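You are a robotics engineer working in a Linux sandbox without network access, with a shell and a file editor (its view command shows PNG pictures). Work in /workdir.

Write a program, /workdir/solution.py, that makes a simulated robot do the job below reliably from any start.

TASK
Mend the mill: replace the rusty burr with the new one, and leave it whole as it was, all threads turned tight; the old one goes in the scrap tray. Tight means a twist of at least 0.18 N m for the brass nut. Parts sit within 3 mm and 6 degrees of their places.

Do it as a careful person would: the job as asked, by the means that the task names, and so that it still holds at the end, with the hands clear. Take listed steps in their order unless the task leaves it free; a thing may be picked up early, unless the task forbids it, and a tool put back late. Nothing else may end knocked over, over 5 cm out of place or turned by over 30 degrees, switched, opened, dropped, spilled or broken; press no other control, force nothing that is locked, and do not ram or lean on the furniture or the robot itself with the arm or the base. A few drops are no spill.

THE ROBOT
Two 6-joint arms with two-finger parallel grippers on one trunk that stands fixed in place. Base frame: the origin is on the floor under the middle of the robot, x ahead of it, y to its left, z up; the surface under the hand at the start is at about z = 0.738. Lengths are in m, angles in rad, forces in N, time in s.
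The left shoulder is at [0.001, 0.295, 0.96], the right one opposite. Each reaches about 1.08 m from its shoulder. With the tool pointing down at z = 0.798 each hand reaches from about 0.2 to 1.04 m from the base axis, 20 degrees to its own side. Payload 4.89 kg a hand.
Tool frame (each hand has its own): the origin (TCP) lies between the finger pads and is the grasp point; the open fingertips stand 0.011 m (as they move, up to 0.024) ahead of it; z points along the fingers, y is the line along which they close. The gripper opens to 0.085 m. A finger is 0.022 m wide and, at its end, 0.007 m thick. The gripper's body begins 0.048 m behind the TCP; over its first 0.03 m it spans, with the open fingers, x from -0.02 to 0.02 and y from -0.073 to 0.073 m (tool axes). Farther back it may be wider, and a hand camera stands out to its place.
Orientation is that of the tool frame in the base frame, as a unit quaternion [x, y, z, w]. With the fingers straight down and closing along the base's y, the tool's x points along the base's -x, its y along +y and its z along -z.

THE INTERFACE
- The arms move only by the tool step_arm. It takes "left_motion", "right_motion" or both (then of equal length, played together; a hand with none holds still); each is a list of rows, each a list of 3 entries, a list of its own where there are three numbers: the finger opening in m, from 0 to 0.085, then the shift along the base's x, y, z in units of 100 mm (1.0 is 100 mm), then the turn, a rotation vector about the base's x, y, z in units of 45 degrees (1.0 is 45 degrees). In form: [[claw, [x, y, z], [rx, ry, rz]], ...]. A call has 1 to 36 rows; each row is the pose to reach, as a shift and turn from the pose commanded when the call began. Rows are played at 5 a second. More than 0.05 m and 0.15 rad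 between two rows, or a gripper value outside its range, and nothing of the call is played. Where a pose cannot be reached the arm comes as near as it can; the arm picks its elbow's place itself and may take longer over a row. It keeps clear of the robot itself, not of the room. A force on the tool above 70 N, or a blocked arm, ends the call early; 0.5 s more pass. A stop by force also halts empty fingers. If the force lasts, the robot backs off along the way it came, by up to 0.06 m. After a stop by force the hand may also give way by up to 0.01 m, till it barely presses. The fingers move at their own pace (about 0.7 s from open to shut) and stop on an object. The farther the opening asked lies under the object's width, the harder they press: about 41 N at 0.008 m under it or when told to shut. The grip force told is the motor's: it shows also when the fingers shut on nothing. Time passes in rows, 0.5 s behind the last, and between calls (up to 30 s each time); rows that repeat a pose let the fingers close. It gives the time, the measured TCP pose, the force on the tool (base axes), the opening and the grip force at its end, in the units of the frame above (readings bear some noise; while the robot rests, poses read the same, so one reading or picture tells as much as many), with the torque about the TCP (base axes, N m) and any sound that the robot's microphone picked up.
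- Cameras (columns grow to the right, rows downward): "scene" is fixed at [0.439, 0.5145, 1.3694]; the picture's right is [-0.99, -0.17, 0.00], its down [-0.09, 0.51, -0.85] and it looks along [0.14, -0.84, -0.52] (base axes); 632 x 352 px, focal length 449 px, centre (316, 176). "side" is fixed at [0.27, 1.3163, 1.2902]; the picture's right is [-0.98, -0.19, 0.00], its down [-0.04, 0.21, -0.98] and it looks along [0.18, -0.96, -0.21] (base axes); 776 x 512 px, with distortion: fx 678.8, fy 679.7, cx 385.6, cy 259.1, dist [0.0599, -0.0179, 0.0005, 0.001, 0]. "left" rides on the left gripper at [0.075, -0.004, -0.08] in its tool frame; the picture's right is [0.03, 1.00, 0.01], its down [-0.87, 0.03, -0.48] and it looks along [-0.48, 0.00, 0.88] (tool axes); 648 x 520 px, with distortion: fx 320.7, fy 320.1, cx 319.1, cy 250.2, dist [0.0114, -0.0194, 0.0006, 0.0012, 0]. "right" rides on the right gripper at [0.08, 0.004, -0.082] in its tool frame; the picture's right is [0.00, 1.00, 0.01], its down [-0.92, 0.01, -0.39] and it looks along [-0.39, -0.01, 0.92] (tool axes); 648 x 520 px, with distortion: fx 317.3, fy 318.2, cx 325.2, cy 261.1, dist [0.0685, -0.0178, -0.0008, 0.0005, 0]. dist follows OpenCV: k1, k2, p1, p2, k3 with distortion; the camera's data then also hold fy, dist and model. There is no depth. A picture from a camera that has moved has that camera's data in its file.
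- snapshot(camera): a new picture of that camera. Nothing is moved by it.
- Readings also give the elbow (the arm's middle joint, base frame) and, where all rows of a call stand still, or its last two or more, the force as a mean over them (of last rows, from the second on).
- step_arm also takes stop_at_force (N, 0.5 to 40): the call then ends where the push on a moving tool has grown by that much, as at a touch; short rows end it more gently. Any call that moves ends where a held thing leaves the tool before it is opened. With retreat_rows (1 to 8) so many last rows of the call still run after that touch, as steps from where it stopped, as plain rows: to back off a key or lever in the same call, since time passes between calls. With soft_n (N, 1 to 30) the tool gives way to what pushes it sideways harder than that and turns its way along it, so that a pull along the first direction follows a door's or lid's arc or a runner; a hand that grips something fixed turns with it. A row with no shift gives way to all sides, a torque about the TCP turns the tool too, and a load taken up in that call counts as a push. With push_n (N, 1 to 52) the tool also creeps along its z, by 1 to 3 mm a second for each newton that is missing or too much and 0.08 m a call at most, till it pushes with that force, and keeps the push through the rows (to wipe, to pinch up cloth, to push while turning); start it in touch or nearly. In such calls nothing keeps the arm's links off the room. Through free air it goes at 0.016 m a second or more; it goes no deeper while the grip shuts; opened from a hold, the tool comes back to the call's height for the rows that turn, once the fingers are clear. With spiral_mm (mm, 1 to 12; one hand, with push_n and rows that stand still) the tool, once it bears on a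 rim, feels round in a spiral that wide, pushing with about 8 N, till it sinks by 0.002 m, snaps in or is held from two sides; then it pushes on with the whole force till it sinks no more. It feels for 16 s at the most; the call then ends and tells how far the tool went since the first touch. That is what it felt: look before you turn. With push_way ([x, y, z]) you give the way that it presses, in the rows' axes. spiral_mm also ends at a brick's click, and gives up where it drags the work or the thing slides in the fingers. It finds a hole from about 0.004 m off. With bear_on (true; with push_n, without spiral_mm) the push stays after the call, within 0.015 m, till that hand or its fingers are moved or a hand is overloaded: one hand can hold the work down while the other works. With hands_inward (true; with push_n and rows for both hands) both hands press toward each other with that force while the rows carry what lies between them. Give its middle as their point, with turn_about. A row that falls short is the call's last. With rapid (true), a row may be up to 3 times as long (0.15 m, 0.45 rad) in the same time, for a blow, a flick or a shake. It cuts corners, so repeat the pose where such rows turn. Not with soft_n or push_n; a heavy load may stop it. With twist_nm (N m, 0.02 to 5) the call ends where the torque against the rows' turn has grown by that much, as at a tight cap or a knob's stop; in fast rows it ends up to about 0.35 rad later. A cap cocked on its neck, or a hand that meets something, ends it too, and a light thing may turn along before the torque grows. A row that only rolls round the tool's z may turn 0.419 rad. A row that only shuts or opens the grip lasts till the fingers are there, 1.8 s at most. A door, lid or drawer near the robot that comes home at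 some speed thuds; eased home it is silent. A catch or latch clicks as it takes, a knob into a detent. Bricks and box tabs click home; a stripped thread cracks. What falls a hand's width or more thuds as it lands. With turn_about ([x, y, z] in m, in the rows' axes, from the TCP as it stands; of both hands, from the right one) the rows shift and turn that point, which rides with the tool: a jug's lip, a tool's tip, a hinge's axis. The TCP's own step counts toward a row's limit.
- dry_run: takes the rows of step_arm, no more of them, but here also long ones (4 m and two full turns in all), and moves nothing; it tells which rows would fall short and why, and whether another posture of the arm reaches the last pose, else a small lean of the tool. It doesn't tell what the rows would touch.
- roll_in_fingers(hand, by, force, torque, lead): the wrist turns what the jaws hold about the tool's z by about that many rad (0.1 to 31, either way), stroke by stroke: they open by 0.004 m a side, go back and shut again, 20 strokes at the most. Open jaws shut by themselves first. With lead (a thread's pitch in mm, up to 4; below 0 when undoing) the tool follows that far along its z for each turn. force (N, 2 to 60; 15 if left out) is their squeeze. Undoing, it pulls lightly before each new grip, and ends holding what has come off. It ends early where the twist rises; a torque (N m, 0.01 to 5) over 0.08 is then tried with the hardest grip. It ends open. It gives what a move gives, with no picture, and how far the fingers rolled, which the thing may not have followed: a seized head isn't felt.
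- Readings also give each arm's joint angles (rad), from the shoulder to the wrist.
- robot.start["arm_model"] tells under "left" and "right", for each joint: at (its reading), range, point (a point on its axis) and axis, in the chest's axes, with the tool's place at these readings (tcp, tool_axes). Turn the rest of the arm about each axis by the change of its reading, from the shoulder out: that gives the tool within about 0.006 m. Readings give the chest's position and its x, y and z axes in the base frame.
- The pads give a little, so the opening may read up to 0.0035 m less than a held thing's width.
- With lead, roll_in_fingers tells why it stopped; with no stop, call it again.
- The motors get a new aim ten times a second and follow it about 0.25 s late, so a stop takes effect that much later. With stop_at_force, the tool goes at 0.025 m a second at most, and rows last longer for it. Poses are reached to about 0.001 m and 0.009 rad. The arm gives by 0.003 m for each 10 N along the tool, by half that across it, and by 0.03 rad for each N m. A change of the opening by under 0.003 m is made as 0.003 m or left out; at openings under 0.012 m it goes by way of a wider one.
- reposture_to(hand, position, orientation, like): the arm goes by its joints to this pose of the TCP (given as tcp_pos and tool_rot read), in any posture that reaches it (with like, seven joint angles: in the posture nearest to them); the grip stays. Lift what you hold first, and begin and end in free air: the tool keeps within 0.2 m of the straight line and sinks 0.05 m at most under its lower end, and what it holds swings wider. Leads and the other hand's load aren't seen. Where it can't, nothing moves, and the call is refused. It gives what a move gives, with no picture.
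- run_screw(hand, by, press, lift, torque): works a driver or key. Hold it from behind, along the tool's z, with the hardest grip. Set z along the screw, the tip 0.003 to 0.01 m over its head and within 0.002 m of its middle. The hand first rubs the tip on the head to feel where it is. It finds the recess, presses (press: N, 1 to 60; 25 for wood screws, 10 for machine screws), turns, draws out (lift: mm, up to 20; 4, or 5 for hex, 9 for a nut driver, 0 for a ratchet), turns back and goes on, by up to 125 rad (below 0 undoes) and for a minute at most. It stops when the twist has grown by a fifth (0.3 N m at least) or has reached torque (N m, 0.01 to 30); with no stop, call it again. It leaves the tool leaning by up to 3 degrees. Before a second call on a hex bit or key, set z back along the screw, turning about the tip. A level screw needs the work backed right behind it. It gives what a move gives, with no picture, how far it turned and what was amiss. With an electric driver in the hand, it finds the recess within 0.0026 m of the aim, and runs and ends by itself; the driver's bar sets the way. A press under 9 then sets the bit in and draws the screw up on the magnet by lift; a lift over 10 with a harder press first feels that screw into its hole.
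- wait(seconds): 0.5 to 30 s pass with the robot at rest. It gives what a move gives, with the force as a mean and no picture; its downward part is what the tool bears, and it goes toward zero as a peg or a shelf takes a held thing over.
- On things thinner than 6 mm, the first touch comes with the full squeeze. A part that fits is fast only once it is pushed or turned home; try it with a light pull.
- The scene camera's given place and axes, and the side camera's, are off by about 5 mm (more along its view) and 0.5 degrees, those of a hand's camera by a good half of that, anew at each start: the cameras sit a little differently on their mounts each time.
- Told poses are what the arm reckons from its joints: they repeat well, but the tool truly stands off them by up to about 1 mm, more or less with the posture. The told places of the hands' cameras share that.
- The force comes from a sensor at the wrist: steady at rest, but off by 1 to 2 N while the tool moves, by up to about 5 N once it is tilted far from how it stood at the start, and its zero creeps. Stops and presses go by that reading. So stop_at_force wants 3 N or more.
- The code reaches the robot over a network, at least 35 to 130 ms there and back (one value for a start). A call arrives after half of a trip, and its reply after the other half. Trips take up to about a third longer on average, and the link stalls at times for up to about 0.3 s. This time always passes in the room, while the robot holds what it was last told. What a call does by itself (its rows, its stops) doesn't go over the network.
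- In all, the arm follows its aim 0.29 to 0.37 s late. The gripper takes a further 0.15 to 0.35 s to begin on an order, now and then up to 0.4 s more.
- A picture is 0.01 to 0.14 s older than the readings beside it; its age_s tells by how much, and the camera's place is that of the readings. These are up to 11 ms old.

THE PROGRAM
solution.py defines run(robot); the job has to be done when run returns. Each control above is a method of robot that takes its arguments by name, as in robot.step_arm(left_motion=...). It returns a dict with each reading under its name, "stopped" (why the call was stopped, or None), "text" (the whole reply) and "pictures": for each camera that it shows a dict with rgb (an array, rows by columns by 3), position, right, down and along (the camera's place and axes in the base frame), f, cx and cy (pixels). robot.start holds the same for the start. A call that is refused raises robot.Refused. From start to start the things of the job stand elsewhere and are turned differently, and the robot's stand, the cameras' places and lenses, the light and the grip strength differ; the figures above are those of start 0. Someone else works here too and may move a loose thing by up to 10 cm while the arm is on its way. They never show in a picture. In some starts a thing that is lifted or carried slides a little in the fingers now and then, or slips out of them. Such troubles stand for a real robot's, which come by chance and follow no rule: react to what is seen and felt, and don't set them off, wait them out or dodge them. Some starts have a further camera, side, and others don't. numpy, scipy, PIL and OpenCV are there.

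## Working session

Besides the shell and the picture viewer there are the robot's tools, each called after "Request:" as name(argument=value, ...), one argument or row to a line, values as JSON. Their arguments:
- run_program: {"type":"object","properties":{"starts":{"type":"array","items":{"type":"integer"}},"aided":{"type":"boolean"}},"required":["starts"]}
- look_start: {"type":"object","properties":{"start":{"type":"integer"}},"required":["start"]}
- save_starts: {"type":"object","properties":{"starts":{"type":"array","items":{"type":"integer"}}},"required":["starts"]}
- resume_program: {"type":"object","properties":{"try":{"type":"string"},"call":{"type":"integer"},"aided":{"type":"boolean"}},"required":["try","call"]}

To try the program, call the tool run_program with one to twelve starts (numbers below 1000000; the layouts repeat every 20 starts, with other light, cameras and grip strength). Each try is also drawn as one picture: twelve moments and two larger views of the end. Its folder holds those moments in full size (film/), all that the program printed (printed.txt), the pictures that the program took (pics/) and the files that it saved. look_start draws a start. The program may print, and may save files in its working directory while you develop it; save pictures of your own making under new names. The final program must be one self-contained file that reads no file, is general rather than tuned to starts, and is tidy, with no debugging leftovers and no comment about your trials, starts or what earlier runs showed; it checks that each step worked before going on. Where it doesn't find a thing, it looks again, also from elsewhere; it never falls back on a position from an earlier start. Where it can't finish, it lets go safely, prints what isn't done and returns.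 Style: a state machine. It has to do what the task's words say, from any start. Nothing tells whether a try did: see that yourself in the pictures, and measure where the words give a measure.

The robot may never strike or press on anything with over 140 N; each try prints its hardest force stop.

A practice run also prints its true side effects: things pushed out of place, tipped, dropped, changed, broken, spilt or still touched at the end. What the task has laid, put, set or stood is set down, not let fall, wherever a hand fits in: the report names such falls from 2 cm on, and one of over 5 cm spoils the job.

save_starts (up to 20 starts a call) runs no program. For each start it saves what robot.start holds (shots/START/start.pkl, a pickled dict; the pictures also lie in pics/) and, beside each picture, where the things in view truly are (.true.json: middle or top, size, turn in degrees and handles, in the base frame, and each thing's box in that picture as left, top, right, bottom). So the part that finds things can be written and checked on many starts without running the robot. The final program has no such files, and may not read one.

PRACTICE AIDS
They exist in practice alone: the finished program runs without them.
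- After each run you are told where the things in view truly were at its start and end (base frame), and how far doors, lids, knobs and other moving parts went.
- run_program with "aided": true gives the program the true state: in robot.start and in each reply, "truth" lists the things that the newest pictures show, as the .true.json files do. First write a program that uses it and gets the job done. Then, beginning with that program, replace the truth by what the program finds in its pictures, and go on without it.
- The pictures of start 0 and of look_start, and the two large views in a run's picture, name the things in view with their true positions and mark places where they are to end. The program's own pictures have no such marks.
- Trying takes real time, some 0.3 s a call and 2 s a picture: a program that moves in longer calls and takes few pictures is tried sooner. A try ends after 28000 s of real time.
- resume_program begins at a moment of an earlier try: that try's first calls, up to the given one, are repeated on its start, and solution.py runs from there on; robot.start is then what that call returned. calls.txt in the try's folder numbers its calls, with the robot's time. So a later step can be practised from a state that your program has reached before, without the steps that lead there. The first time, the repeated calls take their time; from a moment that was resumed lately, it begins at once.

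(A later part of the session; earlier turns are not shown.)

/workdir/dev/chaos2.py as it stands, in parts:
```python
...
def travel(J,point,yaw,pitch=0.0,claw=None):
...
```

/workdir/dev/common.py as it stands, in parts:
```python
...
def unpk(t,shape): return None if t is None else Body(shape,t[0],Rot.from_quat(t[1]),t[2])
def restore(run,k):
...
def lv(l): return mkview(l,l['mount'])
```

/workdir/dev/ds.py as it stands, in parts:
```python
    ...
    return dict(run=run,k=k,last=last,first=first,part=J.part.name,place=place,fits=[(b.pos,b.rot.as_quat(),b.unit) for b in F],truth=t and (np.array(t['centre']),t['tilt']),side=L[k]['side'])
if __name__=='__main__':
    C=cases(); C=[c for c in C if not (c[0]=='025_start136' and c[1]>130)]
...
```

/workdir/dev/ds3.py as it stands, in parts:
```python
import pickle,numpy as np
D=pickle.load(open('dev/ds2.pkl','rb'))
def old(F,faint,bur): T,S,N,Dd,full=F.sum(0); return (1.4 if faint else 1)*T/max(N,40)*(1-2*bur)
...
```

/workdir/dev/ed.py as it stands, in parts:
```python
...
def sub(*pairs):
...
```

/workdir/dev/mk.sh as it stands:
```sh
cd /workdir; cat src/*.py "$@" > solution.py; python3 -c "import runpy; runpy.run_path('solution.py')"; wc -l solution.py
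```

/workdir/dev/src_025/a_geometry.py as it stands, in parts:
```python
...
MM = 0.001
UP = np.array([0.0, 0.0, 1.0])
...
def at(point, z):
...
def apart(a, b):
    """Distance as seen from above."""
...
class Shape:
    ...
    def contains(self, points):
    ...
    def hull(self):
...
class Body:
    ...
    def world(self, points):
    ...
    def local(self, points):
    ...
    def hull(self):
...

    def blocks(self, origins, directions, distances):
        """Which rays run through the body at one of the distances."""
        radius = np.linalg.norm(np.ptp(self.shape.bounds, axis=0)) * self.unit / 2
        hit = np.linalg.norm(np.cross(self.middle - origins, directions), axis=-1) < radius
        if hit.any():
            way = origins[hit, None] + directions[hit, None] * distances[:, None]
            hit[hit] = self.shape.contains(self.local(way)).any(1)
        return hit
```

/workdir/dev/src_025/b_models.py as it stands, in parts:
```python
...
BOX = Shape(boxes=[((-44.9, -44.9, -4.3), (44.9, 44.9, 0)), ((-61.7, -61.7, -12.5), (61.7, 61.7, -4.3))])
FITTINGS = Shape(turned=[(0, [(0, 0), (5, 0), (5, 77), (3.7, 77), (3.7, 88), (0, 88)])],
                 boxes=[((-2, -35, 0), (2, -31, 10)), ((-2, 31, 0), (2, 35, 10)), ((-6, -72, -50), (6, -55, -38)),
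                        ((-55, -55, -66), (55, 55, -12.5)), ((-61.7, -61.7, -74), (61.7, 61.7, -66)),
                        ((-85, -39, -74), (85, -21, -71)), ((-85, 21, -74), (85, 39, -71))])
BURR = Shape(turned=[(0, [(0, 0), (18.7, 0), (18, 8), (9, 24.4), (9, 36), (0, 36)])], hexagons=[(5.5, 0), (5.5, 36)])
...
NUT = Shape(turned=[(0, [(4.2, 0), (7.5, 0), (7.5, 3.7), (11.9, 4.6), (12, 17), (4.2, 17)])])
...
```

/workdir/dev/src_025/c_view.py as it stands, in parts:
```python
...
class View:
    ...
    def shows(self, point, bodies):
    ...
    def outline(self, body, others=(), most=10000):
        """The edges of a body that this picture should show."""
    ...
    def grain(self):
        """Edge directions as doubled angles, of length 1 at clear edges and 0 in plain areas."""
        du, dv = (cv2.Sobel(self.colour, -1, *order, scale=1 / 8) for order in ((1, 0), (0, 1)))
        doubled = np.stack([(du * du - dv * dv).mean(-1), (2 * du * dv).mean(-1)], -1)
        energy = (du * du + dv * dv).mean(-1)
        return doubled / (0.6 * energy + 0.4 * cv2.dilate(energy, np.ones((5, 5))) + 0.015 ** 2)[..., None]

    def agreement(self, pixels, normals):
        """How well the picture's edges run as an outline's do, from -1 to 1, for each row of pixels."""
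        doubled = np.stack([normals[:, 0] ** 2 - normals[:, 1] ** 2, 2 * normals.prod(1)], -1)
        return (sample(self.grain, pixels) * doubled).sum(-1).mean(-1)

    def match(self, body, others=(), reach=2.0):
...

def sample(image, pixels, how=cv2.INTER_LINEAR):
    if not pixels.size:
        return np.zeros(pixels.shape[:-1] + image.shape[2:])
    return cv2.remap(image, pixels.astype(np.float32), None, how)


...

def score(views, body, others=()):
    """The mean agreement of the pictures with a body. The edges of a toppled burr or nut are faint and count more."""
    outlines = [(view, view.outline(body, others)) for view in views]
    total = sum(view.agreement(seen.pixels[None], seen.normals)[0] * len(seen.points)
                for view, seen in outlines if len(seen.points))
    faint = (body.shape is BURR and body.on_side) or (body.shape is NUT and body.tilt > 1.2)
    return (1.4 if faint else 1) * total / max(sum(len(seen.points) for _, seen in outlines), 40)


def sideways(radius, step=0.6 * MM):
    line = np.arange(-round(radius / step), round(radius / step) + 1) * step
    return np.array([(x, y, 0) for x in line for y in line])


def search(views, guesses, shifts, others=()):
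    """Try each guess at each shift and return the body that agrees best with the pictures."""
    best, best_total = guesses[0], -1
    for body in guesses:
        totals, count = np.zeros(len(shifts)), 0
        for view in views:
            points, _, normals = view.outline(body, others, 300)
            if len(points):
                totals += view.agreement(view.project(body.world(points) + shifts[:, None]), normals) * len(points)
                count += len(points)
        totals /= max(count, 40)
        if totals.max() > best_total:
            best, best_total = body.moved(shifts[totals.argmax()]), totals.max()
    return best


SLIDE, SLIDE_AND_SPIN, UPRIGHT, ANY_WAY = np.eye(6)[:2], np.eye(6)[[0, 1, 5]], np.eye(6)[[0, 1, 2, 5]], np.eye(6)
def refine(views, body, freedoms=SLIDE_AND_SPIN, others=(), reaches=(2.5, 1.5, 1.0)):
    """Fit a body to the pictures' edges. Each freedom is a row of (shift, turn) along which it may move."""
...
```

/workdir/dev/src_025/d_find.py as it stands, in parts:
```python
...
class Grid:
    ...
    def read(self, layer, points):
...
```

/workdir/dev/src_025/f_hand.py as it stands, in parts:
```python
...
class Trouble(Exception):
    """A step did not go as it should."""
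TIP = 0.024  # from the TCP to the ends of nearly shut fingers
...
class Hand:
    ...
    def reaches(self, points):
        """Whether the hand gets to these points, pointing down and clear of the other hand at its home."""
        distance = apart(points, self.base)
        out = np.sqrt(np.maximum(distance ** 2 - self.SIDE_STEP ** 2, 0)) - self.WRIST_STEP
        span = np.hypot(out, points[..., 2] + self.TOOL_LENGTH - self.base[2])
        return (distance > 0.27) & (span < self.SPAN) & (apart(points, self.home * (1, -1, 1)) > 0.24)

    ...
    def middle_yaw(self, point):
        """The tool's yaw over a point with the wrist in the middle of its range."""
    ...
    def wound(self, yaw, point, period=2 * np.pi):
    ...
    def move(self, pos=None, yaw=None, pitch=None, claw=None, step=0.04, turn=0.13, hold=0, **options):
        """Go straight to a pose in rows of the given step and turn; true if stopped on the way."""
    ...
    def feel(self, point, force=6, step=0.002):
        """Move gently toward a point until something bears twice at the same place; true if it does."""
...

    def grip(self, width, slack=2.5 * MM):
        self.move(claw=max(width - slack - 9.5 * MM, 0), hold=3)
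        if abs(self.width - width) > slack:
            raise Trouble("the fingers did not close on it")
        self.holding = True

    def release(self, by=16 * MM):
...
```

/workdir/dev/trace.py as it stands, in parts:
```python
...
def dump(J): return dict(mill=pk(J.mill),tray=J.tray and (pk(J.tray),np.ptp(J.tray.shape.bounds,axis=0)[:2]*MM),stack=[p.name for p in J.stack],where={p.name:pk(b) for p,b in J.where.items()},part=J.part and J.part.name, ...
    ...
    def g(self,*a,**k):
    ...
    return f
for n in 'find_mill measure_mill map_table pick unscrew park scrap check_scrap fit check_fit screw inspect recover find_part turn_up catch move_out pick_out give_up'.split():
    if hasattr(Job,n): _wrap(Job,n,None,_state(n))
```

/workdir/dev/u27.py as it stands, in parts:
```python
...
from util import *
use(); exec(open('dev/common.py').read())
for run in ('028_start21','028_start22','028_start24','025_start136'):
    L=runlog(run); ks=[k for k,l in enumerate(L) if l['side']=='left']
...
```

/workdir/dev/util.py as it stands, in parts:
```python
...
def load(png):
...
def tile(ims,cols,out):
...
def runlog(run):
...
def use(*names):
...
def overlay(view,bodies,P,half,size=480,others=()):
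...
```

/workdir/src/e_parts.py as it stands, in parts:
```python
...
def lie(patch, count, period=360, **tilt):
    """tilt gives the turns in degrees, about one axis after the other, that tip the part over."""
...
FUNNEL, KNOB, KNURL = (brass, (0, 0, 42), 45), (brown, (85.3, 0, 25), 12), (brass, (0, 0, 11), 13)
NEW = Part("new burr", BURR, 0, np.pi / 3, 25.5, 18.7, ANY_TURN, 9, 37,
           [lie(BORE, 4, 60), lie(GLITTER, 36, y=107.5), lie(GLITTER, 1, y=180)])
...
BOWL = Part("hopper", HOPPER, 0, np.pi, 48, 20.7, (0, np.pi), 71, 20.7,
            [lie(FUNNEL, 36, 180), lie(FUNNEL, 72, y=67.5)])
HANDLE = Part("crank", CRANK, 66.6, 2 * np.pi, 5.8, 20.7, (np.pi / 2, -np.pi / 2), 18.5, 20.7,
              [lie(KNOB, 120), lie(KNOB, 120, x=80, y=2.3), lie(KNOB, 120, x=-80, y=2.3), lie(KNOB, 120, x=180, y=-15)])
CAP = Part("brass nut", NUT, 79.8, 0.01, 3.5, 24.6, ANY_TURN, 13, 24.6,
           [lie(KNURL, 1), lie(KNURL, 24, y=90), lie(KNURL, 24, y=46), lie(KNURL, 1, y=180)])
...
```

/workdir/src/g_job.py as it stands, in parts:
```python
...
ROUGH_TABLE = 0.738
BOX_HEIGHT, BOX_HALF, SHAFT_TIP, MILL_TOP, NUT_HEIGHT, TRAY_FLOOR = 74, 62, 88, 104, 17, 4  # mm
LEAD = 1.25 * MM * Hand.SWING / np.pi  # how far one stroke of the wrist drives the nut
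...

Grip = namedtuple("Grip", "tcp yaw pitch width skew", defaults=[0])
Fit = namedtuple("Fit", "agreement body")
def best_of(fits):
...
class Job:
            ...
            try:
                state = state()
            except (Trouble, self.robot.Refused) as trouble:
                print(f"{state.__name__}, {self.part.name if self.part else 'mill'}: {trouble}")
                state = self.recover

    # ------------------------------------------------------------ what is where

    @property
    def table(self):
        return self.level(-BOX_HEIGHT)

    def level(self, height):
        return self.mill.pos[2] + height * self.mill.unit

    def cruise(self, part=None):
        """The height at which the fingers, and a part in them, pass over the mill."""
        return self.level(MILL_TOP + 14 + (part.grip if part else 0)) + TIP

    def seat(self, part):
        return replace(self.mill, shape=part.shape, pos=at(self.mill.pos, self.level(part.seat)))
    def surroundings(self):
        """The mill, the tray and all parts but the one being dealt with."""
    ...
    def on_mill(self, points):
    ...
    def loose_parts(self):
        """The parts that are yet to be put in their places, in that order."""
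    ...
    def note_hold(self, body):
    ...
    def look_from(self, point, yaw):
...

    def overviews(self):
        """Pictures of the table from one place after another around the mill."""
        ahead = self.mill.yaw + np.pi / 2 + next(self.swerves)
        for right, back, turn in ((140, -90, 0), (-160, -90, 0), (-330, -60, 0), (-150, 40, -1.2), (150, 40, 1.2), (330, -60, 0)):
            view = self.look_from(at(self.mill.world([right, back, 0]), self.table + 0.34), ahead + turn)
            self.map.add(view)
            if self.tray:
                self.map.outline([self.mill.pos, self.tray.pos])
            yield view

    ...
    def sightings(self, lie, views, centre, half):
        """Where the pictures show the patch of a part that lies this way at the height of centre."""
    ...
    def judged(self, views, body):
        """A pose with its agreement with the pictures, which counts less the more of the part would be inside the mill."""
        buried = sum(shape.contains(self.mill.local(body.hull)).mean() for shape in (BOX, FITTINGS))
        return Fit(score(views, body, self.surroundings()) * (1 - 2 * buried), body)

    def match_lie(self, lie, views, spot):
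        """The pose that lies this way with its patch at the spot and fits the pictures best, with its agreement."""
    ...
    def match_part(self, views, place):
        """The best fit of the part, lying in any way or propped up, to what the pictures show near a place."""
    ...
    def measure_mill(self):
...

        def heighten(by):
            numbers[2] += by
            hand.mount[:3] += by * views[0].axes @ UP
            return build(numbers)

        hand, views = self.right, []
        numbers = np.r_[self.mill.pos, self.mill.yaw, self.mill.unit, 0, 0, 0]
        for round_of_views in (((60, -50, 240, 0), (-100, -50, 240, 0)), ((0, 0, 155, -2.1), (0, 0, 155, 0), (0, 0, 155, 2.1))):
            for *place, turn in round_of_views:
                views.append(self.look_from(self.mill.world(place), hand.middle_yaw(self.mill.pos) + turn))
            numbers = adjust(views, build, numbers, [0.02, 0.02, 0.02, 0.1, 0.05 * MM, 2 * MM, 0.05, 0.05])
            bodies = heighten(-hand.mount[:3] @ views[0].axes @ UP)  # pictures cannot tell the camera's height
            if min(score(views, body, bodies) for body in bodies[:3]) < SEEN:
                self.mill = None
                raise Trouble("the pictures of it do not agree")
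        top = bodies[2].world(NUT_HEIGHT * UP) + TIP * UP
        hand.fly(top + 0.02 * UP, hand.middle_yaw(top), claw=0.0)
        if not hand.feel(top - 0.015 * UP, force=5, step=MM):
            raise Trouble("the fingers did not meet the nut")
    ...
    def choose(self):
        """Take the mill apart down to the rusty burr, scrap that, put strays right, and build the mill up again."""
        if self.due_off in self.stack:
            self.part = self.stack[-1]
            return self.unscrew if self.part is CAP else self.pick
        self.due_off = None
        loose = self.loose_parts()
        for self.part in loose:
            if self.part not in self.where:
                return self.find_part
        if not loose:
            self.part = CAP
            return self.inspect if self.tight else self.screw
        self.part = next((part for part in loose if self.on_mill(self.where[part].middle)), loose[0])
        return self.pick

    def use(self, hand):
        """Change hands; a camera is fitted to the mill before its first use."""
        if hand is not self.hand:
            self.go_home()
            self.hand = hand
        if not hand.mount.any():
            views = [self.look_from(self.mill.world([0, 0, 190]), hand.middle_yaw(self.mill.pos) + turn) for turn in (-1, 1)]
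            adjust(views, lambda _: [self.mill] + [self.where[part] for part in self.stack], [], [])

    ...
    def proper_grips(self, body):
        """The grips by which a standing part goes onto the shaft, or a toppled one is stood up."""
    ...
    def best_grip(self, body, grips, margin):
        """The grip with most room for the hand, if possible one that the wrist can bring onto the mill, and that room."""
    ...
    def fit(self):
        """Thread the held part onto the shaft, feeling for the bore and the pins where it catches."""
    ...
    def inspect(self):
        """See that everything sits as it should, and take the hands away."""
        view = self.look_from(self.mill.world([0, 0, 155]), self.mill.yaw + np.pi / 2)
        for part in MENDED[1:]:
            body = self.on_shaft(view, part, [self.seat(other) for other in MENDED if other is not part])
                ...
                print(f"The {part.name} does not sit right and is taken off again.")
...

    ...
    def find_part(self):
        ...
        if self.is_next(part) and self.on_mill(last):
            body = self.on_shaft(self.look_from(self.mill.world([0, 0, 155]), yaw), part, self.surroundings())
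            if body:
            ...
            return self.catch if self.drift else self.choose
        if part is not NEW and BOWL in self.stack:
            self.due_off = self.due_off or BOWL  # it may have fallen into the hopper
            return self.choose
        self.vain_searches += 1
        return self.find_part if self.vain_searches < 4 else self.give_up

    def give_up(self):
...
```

View /workdir/v/u1.png

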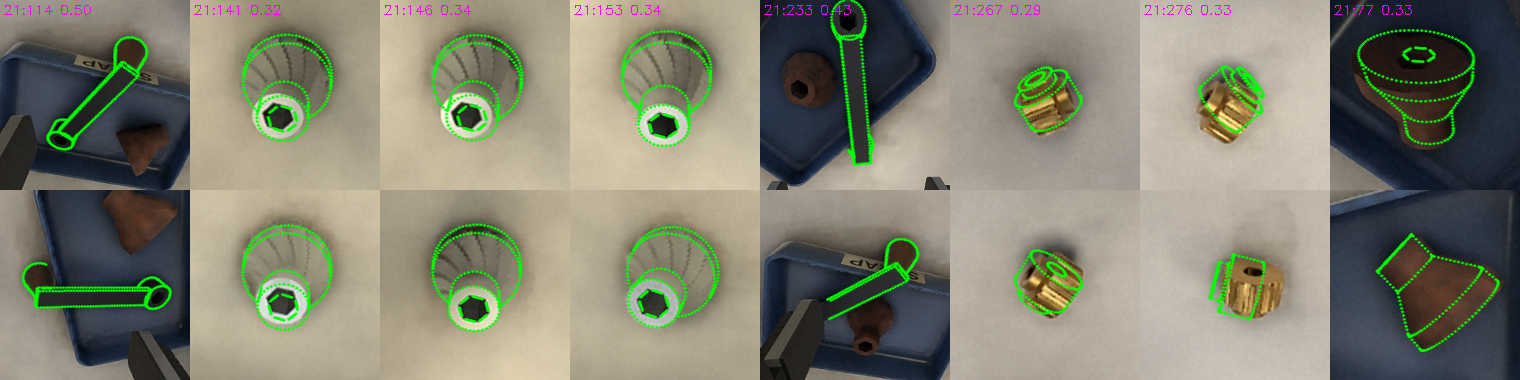

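```bash
cd /workdir/dev && python3 - <<'E'
from ed import *
sub('''    def agreement(self, pixels, normals):
        """How well the picture's edges run as an outline's do, from -1 to 1, for each row of pixels."""
        doubled = np.stack([normals[:, 0] ** 2 - normals[:, 1] ** 2, 2 * normals.prod(1)], -1)
        return (sample(self.grain, pixels) * doubled).sum(-1).mean(-1)
''','''    def agreement(self, pixels, normals):
        """How well the picture's edges run as an outline's do, from -1 to 1, at each pixel of each row."""
        return (sample(self.grain, pixels) * doubled(normals)).sum(-1)
''')
sub('''        doubled = np.stack([(du * du - dv * dv).mean(-1), (2 * du * dv).mean(-1)], -1)
        energy = (du * du + dv * dv).mean(-1)
        return doubled / (0.6''','''        directions, energy = doubled(np.stack([du, dv], -1)).mean(2), (du * du + dv * dv).mean(2)
        return directions / (0.6''')
sub('''def sample(image, pixels''','''def doubled(vectors):
    """Vectors with their angles doubled, so that opposite ones are the same."""
    u, v = np.moveaxis(vectors, -1, 0)
    return np.stack([u * u - v * v, 2 * u * v], -1)


def sample(image, pixels''')
sub('''    """The mean agreement of the pictures with a body. The edges of a toppled burr or nut are faint and count more."""
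    outlines = [(view, view.outline(body, others)) for view in views]
    total = sum(view.agreement(seen.pixels[None], seen.normals)[0] * len(seen.points)
                for view, seen in outlines if len(seen.points))
    faint = (body.shape is BURR and body.on_side) or (body.shape is NUT and body.tilt > 1.2)
    return (1.4 if faint else 1) * total / max(sum(len(seen.points) for _, seen in outlines), 40)
''','''    """The mean agreement of the pictures with a body. The edges of a toppled burr or nut are faint and count more.

    A wary score is lower where the edges that agree all run one way, or much of the body is hidden.
    """
    total, count, one_way, one_way_count = 0, 0, 0, 0
    for view in views:
        _, pixels, normals = view.outline(body, others)
        agreement = view.agreement(pixels[None], normals)[0]
        total, count = total + agreement.sum(), count + len(pixels)
        one_way += np.linalg.norm(agreement @ doubled(normals))
        one_way_count += np.linalg.norm(doubled(normals).sum(0))
    mean = total / max(count, 40)
    if wary:
        shown = count / max(sum(len(view.outline(body).points) for view in views), 1)
        mean = min(mean, 1.2 * (total - one_way) / max(count - one_way_count, 40)) * min(1.3 * shown, 1)
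    faint = (body.shape is BURR and body.on_side) or (body.shape is NUT and body.tilt > 1.2)
    return (1.4 if faint else 1) * mean
''')
sub("def score(views, body, others=()):","def score(views, body, others=(), wary=False):")
sub("shifts[:, None]), normals) * len(points)","shifts[:, None]), normals).sum(1)")
sub('''        """A pose with its agreement with the pictures, which counts less the more of the part would be inside the mill."""
        buried = sum(shape.contains(self.mill.local(body.hull)).mean() for shape in (BOX, FITTINGS))
        return Fit(score(views, body, self.surroundings()) * (1 - 2 * buried), body)
''','''        return Fit(score(views, body, self.surroundings(), wary=True), body)
''')
E
cd ..; cat > dev/u28.py <<'E'
import sys,time; sys.path.insert(0,'dev')
from util import *
use(); exec(open('dev/common.py').read())
from multiprocessing import Pool
D={(d['run'],d['k']):d for d in pickle.load(open('dev/ds2.pkl','rb'))}
def about(b,p,turn): r=Rot.from_rotvec(turn); return replace(b,pos=p+r.apply(b.pos-p),rot=r*b.rot)
def A(V,b,O): return refine(V,b,ANY_WAY,O)
def B(V,b,O): return refine(V,b,ANY_WAY,O,(12,8,5,2.5,1.5,1))
def cube(n,step,lo,hi): return np.concatenate([sideways(n*step,step)+z*UP for z in np.arange(lo,hi,step)])
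def C(V,b,O):
    b=search(V,[b],cube(5,MM,-4*MM,9*MM),O); return B(V,b,O)
def E(V,b,O):
    for t in (0.2,0.1,0.05):
        b=search(V,[about(b,b.middle,t*np.array(w)) for w in itertools.product((-1,0,1),repeat=3)],cube(4,t*8*MM,-t*25*MM,t*80*MM),O)
    return A(V,b,O)
def one(a):
    run,k=a.split(':'); run='028_start'+run; k=int(k); d=D[run,k]; J,L=restore(run,k); V=[lv(L[i]) for i in (k-2,k-1,k)]; O=J.surroundings()
    f=best_of(J.judged(V,unpk(x,J.part.shape)) for x in d['fits']); s='%s %s %.2f e%.0f t%d:'%(a,d['part'],f.agreement,np.linalg.norm(f.body.middle-d['truth'][0])*1e3,d['truth'][1])
    for m in (A,B,C,E):
        t=time.time(); b=m(V,f.body,O); s+='  %s %.2f e%.0f t%.0f %.1fs'%(m.__name__,J.judged(V,b).agreement,np.linalg.norm(b.middle-d['truth'][0])*1e3,np.degrees(b.tilt),time.time()-t)
    return s
if __name__=='__main__':
  with Pool(2) as P: print('\n'.join(P.map(one,'22:18 22:31 23:18 21:114 21:233 23:37 23:40 21:70 21:77 22:66 22:83 24:20 21:141 21:153'.split())))
E
OMP_NUM_THREADS=1 OPENBLAS_NUM_THREADS=1 python3 dev/u28.py
```

```text
22:18 crank 0.28 e15 t84:  A 0.34 e13 t81 0.2s  B 0.42 e6 t83 0.3s  C 0.46 e4 t83 0.4s  E 0.34 e13 t81 3.1s
22:31 crank 0.35 e14 t84:  A 0.37 e13 t81 0.1s  B 0.37 e9 t82 0.3s  C 0.39 e8 t82 0.3s  E 0.38 e12 t81 3.2s
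23:18 crank 0.25 e15 t85:  A 0.28 e15 t84 0.2s  B 0.31 e7 t91 0.3s  C 0.31 e7 t91 0.4s  E 0.49 e1 t84 3.2s
21:114 crank 0.28 e3 t167:  A 0.46 e0 t167 0.1s  B 0.46 e0 t167 0.2s  C 0.46 e0 t167 0.3s  E 0.46 e0 t167 3.1s
21:233 crank 0.25 e3 t167:  A 0.43 e1 t168 0.2s  B 0.43 e1 t168 0.3s  C 0.43 e1 t168 0.3s  E 0.43 e1 t168 2.6s
23:37 rusty burr 0.33 e6 t0:  A 0.34 e6 t2 0.2s  B 0.57 e1 t0 0.3s  C 0.57 e1 t0 0.4s  E 0.57 e1 t0 2.6s
23:40 rusty burr 0.27 e5 t0:  A 0.32 e4 t1 0.2s  B 0.57 e2 t1 0.2s  C 0.57 e2 t1 0.3s  E 0.56 e2 t1 2.2s
21:70 rusty burr 0.24 e6 t108:  A 0.25 e6 t107 0.1s  B 0.62 e1 t108 0.2s  C 0.62 e1 t108 0.3s  E 0.61 e1 t108 2.5s
21:77 rusty burr 0.25 e5 t108:  A 0.33 e4 t106 0.1s  B 0.57 e1 t108 0.2s  C 0.57 e1 t108 0.3s  E 0.57 e1 t108 2.5s
22:66 hopper 0.20 e9 t16:  A 0.29 e7 t4 0.6s  B 0.63 e1 t17 0.9s  C 0.63 e1 t17 1.0s  E 0.63 e1 t17 4.3s
22:83 hopper 0.23 e9 t16:  A 0.29 e7 t5 0.6s  B 0.65 e1 t16 0.9s  C 0.65 e1 t16 1.0s  E 0.65 e1 t17 4.1s
24:20 hopper 0.26 e9 t16:  A 0.35 e5 t6 0.6s  B 0.64 e1 t16 1.0s  C 0.63 e1 t16 1.0s  E 0.63 e1 t16 4.2s
21:141 new burr 0.27 e1 t0:  A 0.32 e2 t2 0.1s  B 0.33 e2 t3 0.2s  C 0.33 e2 t3 0.3s  E 0.34 e3 t7 2.3s
21:153 new burr 0.24 e2 t0:  A 0.34 e3 t1 0.1s  B 0.34 e3 t1 0.2s  C 0.34 e3 t1 0.2s  E 0.36 e3 t6 2.3s
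```

```bash
cd /workdir && python3 - <<'E'
s=open('dev/u28.py').read()
a=s.index('def C(V'); b=s.index('def one(a)')
s=s[:a]+'''def A(V,b,O): return refine(V,b,ANY_WAY,O,np.geomspace(16,1,12))
def C(V,b,O): return refine(V,b,ANY_WAY,O,np.geomspace(20,1,20))
def E(V,b,O): return refine(V,b,ANY_WAY,O,np.linspace(16,1,16))
'''+s[b:]
open('dev/u28.py','w').write(s)
E
OMP_NUM_THREADS=1 OPENBLAS_NUM_THREADS=1 python3 dev/u28.py; grep -n "def judged" -A28 src/g_job.py
```

```text
22:18 crank 0.28 e15 t84:  A 0.55 e2 t84 0.4s  B 0.42 e6 t83 0.3s  C 0.55 e2 t84 0.7s  E 0.55 e2 t84 0.6s
22:31 crank 0.35 e14 t84:  A 0.53 e2 t84 0.4s  B 0.37 e9 t82 0.2s  C 0.53 e2 t84 0.7s  E 0.53 e2 t84 0.6s
23:18 crank 0.25 e15 t85:  A 0.49 e1 t84 0.5s  B 0.31 e7 t91 0.3s  C 0.49 e1 t84 0.8s  E 0.47 e1 t85 0.7s
21:114 crank 0.28 e3 t167:  A 0.46 e0 t167 0.4s  B 0.46 e0 t167 0.2s  C 0.46 e0 t167 0.7s  E 0.46 e0 t167 0.5s
21:233 crank 0.25 e3 t167:  A 0.43 e1 t168 0.4s  B 0.43 e1 t168 0.2s  C 0.43 e1 t168 0.7s  E 0.43 e1 t168 0.6s
23:37 rusty burr 0.33 e6 t0:  A 0.57 e1 t0 0.6s  B 0.57 e1 t0 0.3s  C 0.57 e1 t0 0.9s  E 0.57 e1 t0 0.7s
23:40 rusty burr 0.27 e5 t0:  A 0.57 e2 t1 0.5s  B 0.57 e2 t1 0.2s  C 0.57 e2 t1 0.7s  E 0.57 e2 t1 0.6s
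21:70 rusty burr 0.24 e6 t108:  A 0.61 e1 t108 0.4s  B 0.62 e1 t108 0.2s  C 0.61 e1 t108 0.7s  E 0.61 e1 t108 0.6s
21:77 rusty burr 0.25 e5 t108:  A 0.58 e1 t108 0.4s  B 0.57 e1 t108 0.2s  C 0.58 e1 t108 0.6s  E 0.58 e1 t108 0.5s
22:66 hopper 0.20 e9 t16:  A 0.63 e1 t17 1.5s  B 0.63 e1 t17 0.9s  C 0.63 e1 t17 2.5s  E 0.63 e1 t17 2.1s
22:83 hopper 0.23 e9 t16:  A 0.65 e1 t16 1.6s  B 0.65 e1 t16 0.9s  C 0.65 e1 t17 2.5s  E 0.65 e1 t17 2.1s
24:20 hopper 0.26 e9 t16:  A 0.64 e1 t16 1.6s  B 0.64 e1 t16 0.9s  C 0.63 e1 t16 2.6s  E 0.63 e1 t16 2.0s
21:141 new burr 0.27 e1 t0:  A 0.33 e2 t3 0.4s  B 0.33 e2 t3 0.2s  C 0.33 e2 t3 0.6s  E 0.33 e2 t3 0.5s
21:153 new burr 0.24 e2 t0:  A 0.34 e3 t1 0.4s  B 0.34 e3 t1 0.2s  C 0.34 e3 t1 0.6s  E 0.34 e3 t1 0.5s
198:    def judged(self, views, body):
199-        return Fit(score(views, body, self.surroundings(), wary=True), body)
200-
201-    def match_lie(self, lie, views, spot):
202-        """The pose that lies this way with its patch at the spot and fits the pictures best, with its agreement."""
203-        others, unit = self.surroundings(), self.mill.unit
204-        views = sorted((view for view in views if view.shows(spot, others)), key=lambda view: np.linalg.norm(view.eye - spot))[:3]
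205-        guesses = [Body(self.part.shape, spot - unit * rot.apply(lie.mark), rot, unit) for rot in lie.rots]
206-        body = search(views, guesses, sideways((5 + lie.radius / 4) * MM, MM), others)
207-        body = refine(views, body, others=others)
208-        if body.on_side and self.part not in (HANDLE, CAP):
209-            rolled = [body.moved(turn=roll * body.axis) for roll in np.arange(0, self.part.period, 0.08)]
210-            body = refine(views, search(views, rolled, sideways(0), others), others=others, reaches=(1.5, 1.0))
211-        return self.judged(views, body)
212-
213-    def match_part(self, views, place):
214-        """The best fit of the part, lying in any way or propped up, to what the pictures show near a place."""
215-        fit = best_of(self.match_lie(lie, views, spot) for lie in self.part.lies for _, spot in self.sightings(lie, views, place, 0.1)[:2])
216-        if not fit.body:
217-            return fit
218-        agreement, propped = self.judged(views, refine(views, fit.body, ANY_WAY, self.surroundings()))
219-        return Fit(max(agreement, fit.agreement), propped if agreement > 1.25 * fit.agreement else fit.body)
220-
221-    def examine(self, place):
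222-        """Look closely from three sides at what lies at a place, and fit the part to it. A fallen nut may still be moving."""
223-        self.use_hand_for(place)
224-        hand, views = self.hand, []
225-        point = place + (TIP + 0.035 + 2 * self.part.lies[1].radius * MM) * UP
226-        while point[2] < self.table + 0.32 and min(self.clearance(point, yaw, 0, 0.085) for yaw in ANY_TURN) < 0.015:
```

```bash
cd /workdir && cat > dev/ds4.py <<'E'
import sys,time; sys.path.insert(0,'dev')
from util import *
use(); exec(open('dev/common.py').read())
from multiprocessing import Pool
def one(d):
    k=d['k']; J,L=restore(d['run'],k); V=[lv(L[i]) for i in (k-2,k-1,k)]; O=J.surroundings()
    F=sorted((J.judged(V,unpk(x,J.part.shape)) for x in d['fits']),key=lambda f:-f.agreement)[:3]
    G=[J.judged(V,refine(V,f.body,ANY_WAY,O,np.geomspace(16,1,12))) for f in F]
    d['R']=[[(f.agreement,np.linalg.norm(f.body.middle-d['truth'][0])*1e3,np.degrees(f.body.tilt)-d['truth'][1],(f.body.bottom-J.table)*1e3) for f in X] for X in (F,G)]
    return d
D=[d for d in pickle.load(open('dev/ds2.pkl','rb')) if d['truth'] and d['fits']]
with Pool(2) as P: pickle.dump(P.map(one,D,4),open('dev/ds4.pkl','wb'))
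E
cat > dev/ds5.py <<'E'
import pickle,numpy as np
D=pickle.load(open('dev/ds4.pkl','rb'))
for n in (1,3):
    print(n)
    for part in ('new burr','rusty burr','hopper','crank','brass nut'):
        tr,fa=[],[]
        for d in D:
            if d['part']!=part: continue
            f=d['R'][0][0]; g=max(d['R'][1][:n]); b=g if g[0]>1.25*f[0] else f; s=max(f[0],g[0]); name=d['run'][1:3]+'_'+d['run'][9:]+':%d'%d['k']
            (tr if b[1]<4 and abs(b[2])<10 else fa).append((s,name,b[1],b[2]))
        print(' ',part,len(tr),'T',' '.join('%.2f(%s)'%t[:2] for t in sorted(tr)[:4]),'| F',' '.join('%.2f(%s e%d t%d)'%t for t in sorted(fa)[::-1][:5]))
E
time OMP_NUM_THREADS=1 OPENBLAS_NUM_THREADS=1 python3 dev/ds4.py && python3 dev/ds5.py
```

```text
1
  new burr 26 T 0.33(28_21:141) 0.33(28_21:146) 0.34(28_21:153) 0.34(19_9:48) | F 0.30(28_21:149 e14 t107) 0.20(25_125:27 e191 t33) 0.18(28_21:163 e460 t12) 0.14(19_9:53 e282 t0) 0.13(19_9:69 e7 t0)
  rusty burr 19 T 0.14(28_24:46) 0.51(28_24:67) 0.57(28_23:40) 0.57(28_23:37) | F 0.22(28_23:94 e326 t131) 0.21(28_23:114 e324 t128) 0.16(28_24:56 e65 t104) 0.14(28_21:84 e289 t8) 0.13(28_21:98 e291 t0)
  hopper 18 T 0.40(28_21:208) 0.42(19_17:92) 0.44(19_17:66) 0.44(19_17:82) | F 0.06(28_22:87 e182 t51) 0.05(28_22:93 e201 t-8) 0.04(28_22:116 e190 t51) 0.04(28_22:69 e197 t-16) 0.04(28_22:122 e188 t-16)
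  crank 47 T 0.43(28_21:233) 0.46(28_21:114) 0.48(20_108:16) 0.49(28_23:18) | F 0.34(25_136:112 e213 t-54) 0.24(28_21:18 e56 t8) 0.16(28_21:21 e276 t18) 0.14(28_21:25 e287 t22) 0.13(20_120:39 e118 t165)
  brass nut 29 T 0.29(28_21:267) 0.55(28_21:287) 0.56(21_121:26) 0.57(20_118:55) | F 0.74(22_108:10 e2 t180) 0.64(20_121:94 e1 t-44) 0.64(22_108:3 e3 t180) 0.63(20_121:101 e3 t-43) 0.63(20_121:122 e0 t-44)
3
  new burr 26 T 0.33(28_21:141) 0.33(28_21:146) 0.34(28_21:153) 0.34(19_9:48) | F 0.30(28_21:149 e14 t107) 0.20(25_125:27 e191 t33) 0.18(28_21:163 e460 t12) 0.15(19_9:53 e282 t0) 0.13(19_9:69 e7 t0)
  rusty burr 19 T 0.14(28_24:46) 0.51(28_24:67) 0.57(28_23:40) 0.57(28_23:37) | F 0.22(28_23:94 e326 t131) 0.21(28_23:114 e324 t128) 0.16(28_24:56 e65 t104) 0.14(28_21:84 e289 t8) 0.13(28_21:98 e291 t0)
  hopper 18 T 0.40(28_21:208) 0.42(19_17:92) 0.44(19_17:66) 0.44(19_17:82) | F 0.06(28_22:87 e182 t51) 0.05(28_22:93 e201 t-8) 0.05(28_22:116 e190 t51) 0.04(28_22:69 e197 t-16) 0.04(28_22:122 e188 t-16)
  crank 47 T 0.43(28_21:233) 0.46(28_21:114) 0.48(20_108:16) 0.49(28_23:18) | F 0.34(25_136:112 e213 t-54) 0.24(28_21:18 e56 t8) 0.16(25_136:72 e188 t-10) 0.16(28_21:21 e276 t18) 0.15(28_21:25 e217 t13)
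  brass nut 29 T 0.29(28_21:267) 0.55(28_21:287) 0.56(21_121:26) 0.57(20_118:55) | F 0.74(22_108:10 e2 t180) 0.64(20_121:94 e1 t-44) 0.64(22_108:3 e3 t180) 0.63(20_121:101 e3 t-43) 0.63(20_121:122 e0 t-44)
real	4m34.796s
user	8m59.314s
sys	0m3.545s
```

```bash
cd /workdir/dev && python3 - <<'E'
from ed import *
sub("refine(views, fit.body, ANY_WAY, self.surroundings()))","refine(views, fit.body, ANY_WAY, self.surroundings(), np.geomspace(16, 1, 12)))")
sub('''        return (distance > 0.27) & (span < self.SPAN) & (apart(points, self.home * (1, -1, 1)) > 0.24)''',
'''        mirrored = points * (1, -1, 1)
        return (distance > 0.27) & (span < self.SPAN) & (apart(mirrored, self.home) > 0.24) & (apart(mirrored, self.base) > 0.37)''')
sub("pointing down and clear of the other hand at its home.","pointing down and clear of the other arm at its home.")
sub('''        if self.due_off in self.stack:
            self.part = self.stack[-1]
            return self.unscrew if self.part is CAP else self.pick
        self.due_off = None
        loose = self.loose_parts()
''','''        loose = self.loose_parts()
        strays = [part for part in loose if part in self.where and self.on_mill(self.where[part].middle)]
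        if self.due_off in self.stack:
            self.part = max(self.stack[-1:] + strays, key=lambda part: self.where[part].top)
            return self.unscrew if self.part is self.stack[-1] is CAP else self.pick
        self.due_off = None
''')
sub("        self.part = next((part for part in loose if self.on_mill(self.where[part].middle)), loose[0])\n","        self.part = (strays + loose)[0]\n")
sub('''    def blocks(self, origins''','''    @property
    def top(self):
        return self.hull[:, 2].max()

    def blocks(self, origins''')
sub('''    def grip(self, width, slack=2.5 * MM):
        self.move(claw=max(width - slack - 9.5 * MM, 0), hold=3)
        if abs(self.width - width) > slack:
            raise Trouble("the fingers did not close on it")
        self.holding = True
''','''    def pinch(self, width, slack):
        """Close the fingers; true if they hold something of about this width."""
        self.move(claw=max(width - slack - 9.5 * MM, 0), hold=3)
        self.holding = abs(self.width - width) < slack
        return self.holding

    def grip(self, width, slack=2.5 * MM):
        if not self.pinch(width, slack):
            raise Trouble("the fingers did not close on it")
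''')
sub('''        if part is not NEW and BOWL in self.stack:
            self.due_off = self.due_off or BOWL  # it may have fallen into the hopper
            return self.choose
        self.vain_searches += 1
        return self.find_part if self.vain_searches < 4 else self.give_up
''','''        return self.fish_out if part is CAP and BOWL in self.stack else self.search_on

    def fish_out(self):
        """Close the fingers just above each half of the hopper, where a nut that has fallen in sticks out."""
        self.use(self.right)
        hand = self.hand
        for side in (-25, 25):
            tcp = self.mill.world([0, side, HOPPER_RIM + 0.5]) + TIP * UP
            self.travel(at(tcp, self.cruise()), hand.wound(self.mill.yaw + np.pi / 2, tcp, np.pi), claw=0.066)
            hand.feel(tcp, force=8, step=0.004)
            if hand.pinch(0.02, 9 * MM):
                self.note_hold(replace(self.seat(CAP), pos=self.mill.world([0, side, HOPPER_RIM - NUT_HEIGHT])))
                return self.move_out
        return self.search_on

    def search_on(self):
        """Take off the hopper, which may hide the part, or search once more."""
        if BOWL in self.stack:
            self.due_off = self.due_off or BOWL
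            return self.choose
        self.vain_searches += 1
        return self.find_part if self.vain_searches < 4 else self.give_up
''')
sub("BOX_HEIGHT, BOX_HALF, SHAFT_TIP, MILL_TOP, NUT_HEIGHT, TRAY_FLOOR = 74, 62, 88, 104, 17, 4  # mm","BOX_HEIGHT, BOX_HALF, NUT_HEIGHT, TRAY_FLOOR = 74, 62, 17, 4  # mm\nHOPPER_RIM, SHAFT_TIP, MILL_TOP = 53, 88, 104                 # mm over the mill's plate")
sub('''            views = [self.look_from(self.mill.world([0, 0, 190]), hand.middle_yaw(self.mill.pos) + turn) for turn in (-1, 1)]
''','''            views = self.look_at_mill(HIGH_LOOKS + CLOSE_LOOKS)
''')
sub('''        for round_of_views in (((60, -50, 240, 0), (-100, -50, 240, 0)), ((0, 0, 155, -2.1), (0, 0, 155, 0), (0, 0, 155, 2.1))):
            for *place, turn in round_of_views:
                views.append(self.look_from(self.mill.world(place), hand.middle_yaw(self.mill.pos) + turn))
''','''        for looks in (HIGH_LOOKS, CLOSE_LOOKS):
            views += self.look_at_mill(looks)
''')
sub('''    def overviews(self):''','''    def look_at_mill(self, looks):
        return [self.look_from(self.mill.world(place), self.hand.middle_yaw(self.mill.pos) + roll) for place, roll in looks]

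    def overviews(self):''')
sub('''Grip = namedtuple(''','''OVER_MILL = (0, 0, 155)                # places for the TCP in the mill's frame, with the wrist's rolls
HIGH_LOOKS = [((60, -50, 240), 0), ((-100, -50, 240), 0)]
CLOSE_LOOKS = [(OVER_MILL, roll) for roll in (-2.1, 0, 2.1)]

Grip = namedtuple(''')
sub("self.look_from(self.mill.world([0, 0, 155]), self.mill.yaw + np.pi / 2)","self.look_from(self.mill.world(OVER_MILL), self.mill.yaw + np.pi / 2)")
sub("self.look_from(self.mill.world([0, 0, 155]), yaw)","self.look_from(self.mill.world(OVER_MILL), yaw)")
E
cd ..; cat > dev/u29.py <<'E'
import sys,time,re; sys.path.insert(0,'dev')
from util import *
use(); exec(open('dev/common.py').read())
# clarity and rank of the true place in the searching looks
for run,k0,k1 in (('028_start21',14,60),('028_start23',15,16),('028_start23',34,35),('028_start22',15,16),('028_start24',17,18)):
    L=runlog(run)
    for k in range(k0,k1):
        J,_=restore(run,k)
        if L[k]['state']!='find_part' or L[k]['pos'][2]<J.table+0.29 or J.mill.local(L[k]['pos'])[2]<200: continue
        n={'crank':'iron crank'}.get(J.part.name,J.part.name); t=next(np.array(l['truth'][n]['centre']) for l in L[k:] if n in l['truth']); v=lv(L[k])
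        print(run,k,[' '.join('%.2f'%c+'*'*int(apart(s,t)<0.06) for c,s in J.sightings(J.part.lies[1],[v],at(J.mill.pos,z),half)[:4]) for z,half in ((J.table,0.6),(J.level(0),0.15))])
for run,k in (('028_start22',66),('028_start24',20)):
    J,L=restore(run,k); V=[lv(L[i]) for i in (k-2,k-1,k)]; f=J.match_part(V,at(L[k]['pos'],J.level(0))); b=f.body
    print(f.agreement,b.local(J.mill.world([0,0,66])),b.rot.inv().apply(UP),J.best_grip(b,J.proper_grips(b),0.018)[1])
E
python3 dev/u29.py
```

```text
028_start21 15 ['0.40* 0.07 0.05', '0.23 0.19 0.16 0.14']
028_start21 22 ['0.41* 0.19 0.18 0.14', '0.22 0.19 0.17 0.11']
028_start21 31 ['0.40* 0.28 0.17 0.16', '0.25 0.23 0.15 0.12']
028_start21 38 ['0.23 0.18', '0.19 0.15 0.15 0.10']
028_start21 45 ['0.37* 0.20 0.20 0.19', '0.30 0.20 0.19 0.14']
028_start21 52 ['0.38* 0.33 0.06 0.06', '0.32 0.13 0.13 0.05']
028_start21 59 ['0.32* 0.17 0.17 0.14', '0.23 0.14']
028_start23 15 ['0.38* 0.20 0.14 0.02', '0.18 0.17 0.16 0.11']
028_start23 34 ['0.41* 0.36 0.26 0.03', '0.28 0.27 0.22 0.20']
028_start22 15 ['0.40* 0.14 0.07 0.07', '0.35 0.32 0.24 0.20']
028_start24 17 ['0.15', '0.35*']
0.632040182778587 [ 15.128 -12.293  54.747] [ 0.241 -0.151  0.959] 0.003074651213202255
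0.6353240551201411 [14.533 12.475 54.652] [0.234 0.151 0.96 ] 0.0028101637400507473
```

```bash
cd /workdir && cat > dev/u30.py <<'E'
import sys,time,re; sys.path.insert(0,'dev')
from util import *
use(); exec(open('dev/common.py').read())
run,k='028_start21',18
J,L=restore(run,k); V=[lv(L[i]) for i in (k-2,k-1,k)]; O=J.surroundings(); place=at(L[k]['pos'],J.table); t=L[k]['truth']['iron crank']; print(t['centre'],t['tilt'],t['yaw'],J.tray.pos,L[k]['truth'].get('scrap tray',{}).get('centre'))
F=[]
for l in J.part.lies:
    for c,s in J.sightings(l,V,place,0.1)[:2]:
        f=J.match_lie(l,V,s); g=J.judged(V,refine(V,f.body,ANY_WAY,O,np.geomspace(16,1,12))); F.append(g); print('%.2f'%c,s,[bool(v.shows(s,O)) for v in V],'%.2f %.2f'%(f.agreement,g.agreement),round(np.degrees(g.body.tilt)),round(np.degrees(g.body.yaw)))
b=best_of(F).body
tile([overlay(v,[b],t['centre'],0.09,330,O) for v in V],3,'v/u1.png')
E
python3 dev/u30.py
```

```text
[0.685, -0.253, 0.759] 151 169.0 [ 0.7   -0.275  0.75 ] [0.699, -0.275, 0.761]
0.39 [ 0.641 -0.239  0.772] [True, True, True] 0.03 0.09 13 84
0.41 [ 0.641 -0.239  0.757] [True, True, True] 0.02 -0.02 54 93
0.41 [ 0.641 -0.239  0.757] [True, True, True] -0.07 -0.03 88 71
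0.42 [ 0.641 -0.239  0.76 ] [True, True, True] 0.12 0.24 159 84
```

View /workdir/v/u1.png

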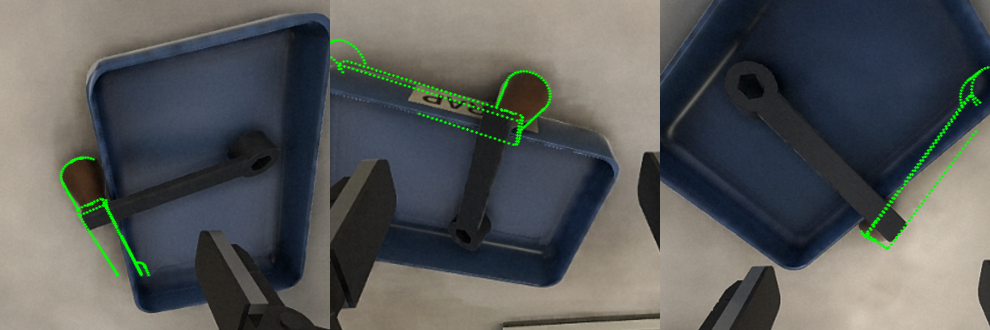

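```bash
cd /workdir && sed -i 's/^for l in J.part.lies:/for l in [lie(KNOB,120,x=x,y=y) for x,y in ((150,-12),(-150,-12),(140,-10),(-140,-10),(160,-14),(-160,-14))]:/' dev/u30.py && time python3 dev/u30.py
```

```text
[0.685, -0.253, 0.759] 151 169.0 [ 0.7   -0.275  0.75 ] [0.699, -0.275, 0.761]
0.42 [ 0.641 -0.239  0.76 ] [True, True, True] 0.26 0.45 152 169
0.42 [ 0.641 -0.239  0.76 ] [True, True, True] 0.08 0.24 159 84
0.42 [ 0.641 -0.239  0.76 ] [True, True, True] 0.09 0.12 144 -109
0.42 [ 0.641 -0.239  0.76 ] [True, True, True] 0.14 0.12 136 73
0.42 [ 0.641 -0.239  0.761] [True, True, True] 0.28 0.45 152 169
0.42 [ 0.641 -0.239  0.761] [True, True, True] 0.10 0.22 160 84
real	0m15.580s
user	0m15.715s
sys	0m0.068s
```

```bash
cd /workdir/dev && python3 - <<'E'
from ed import *
sub("[lie(KNOB, 120), lie(KNOB, 120, x=80, y=2.3), lie(KNOB, 120, x=-80, y=2.3), lie(KNOB, 120, x=180, y=-15)])","[lie(KNOB, 120, x=x, y=y) for x, y in ((0, 0), (80, 2.3), (-80, 2.3), (150, -12), (-150, -12), (180, -15))])")
E
cd ..; sed -i "s/move_out pick_out give_up/move_out pick_out fish_out give_up/" dev/trace.py; sh dev/mk.sh dev/trace.py dev/chaos2.py
```

```text
1601 solution.py
```

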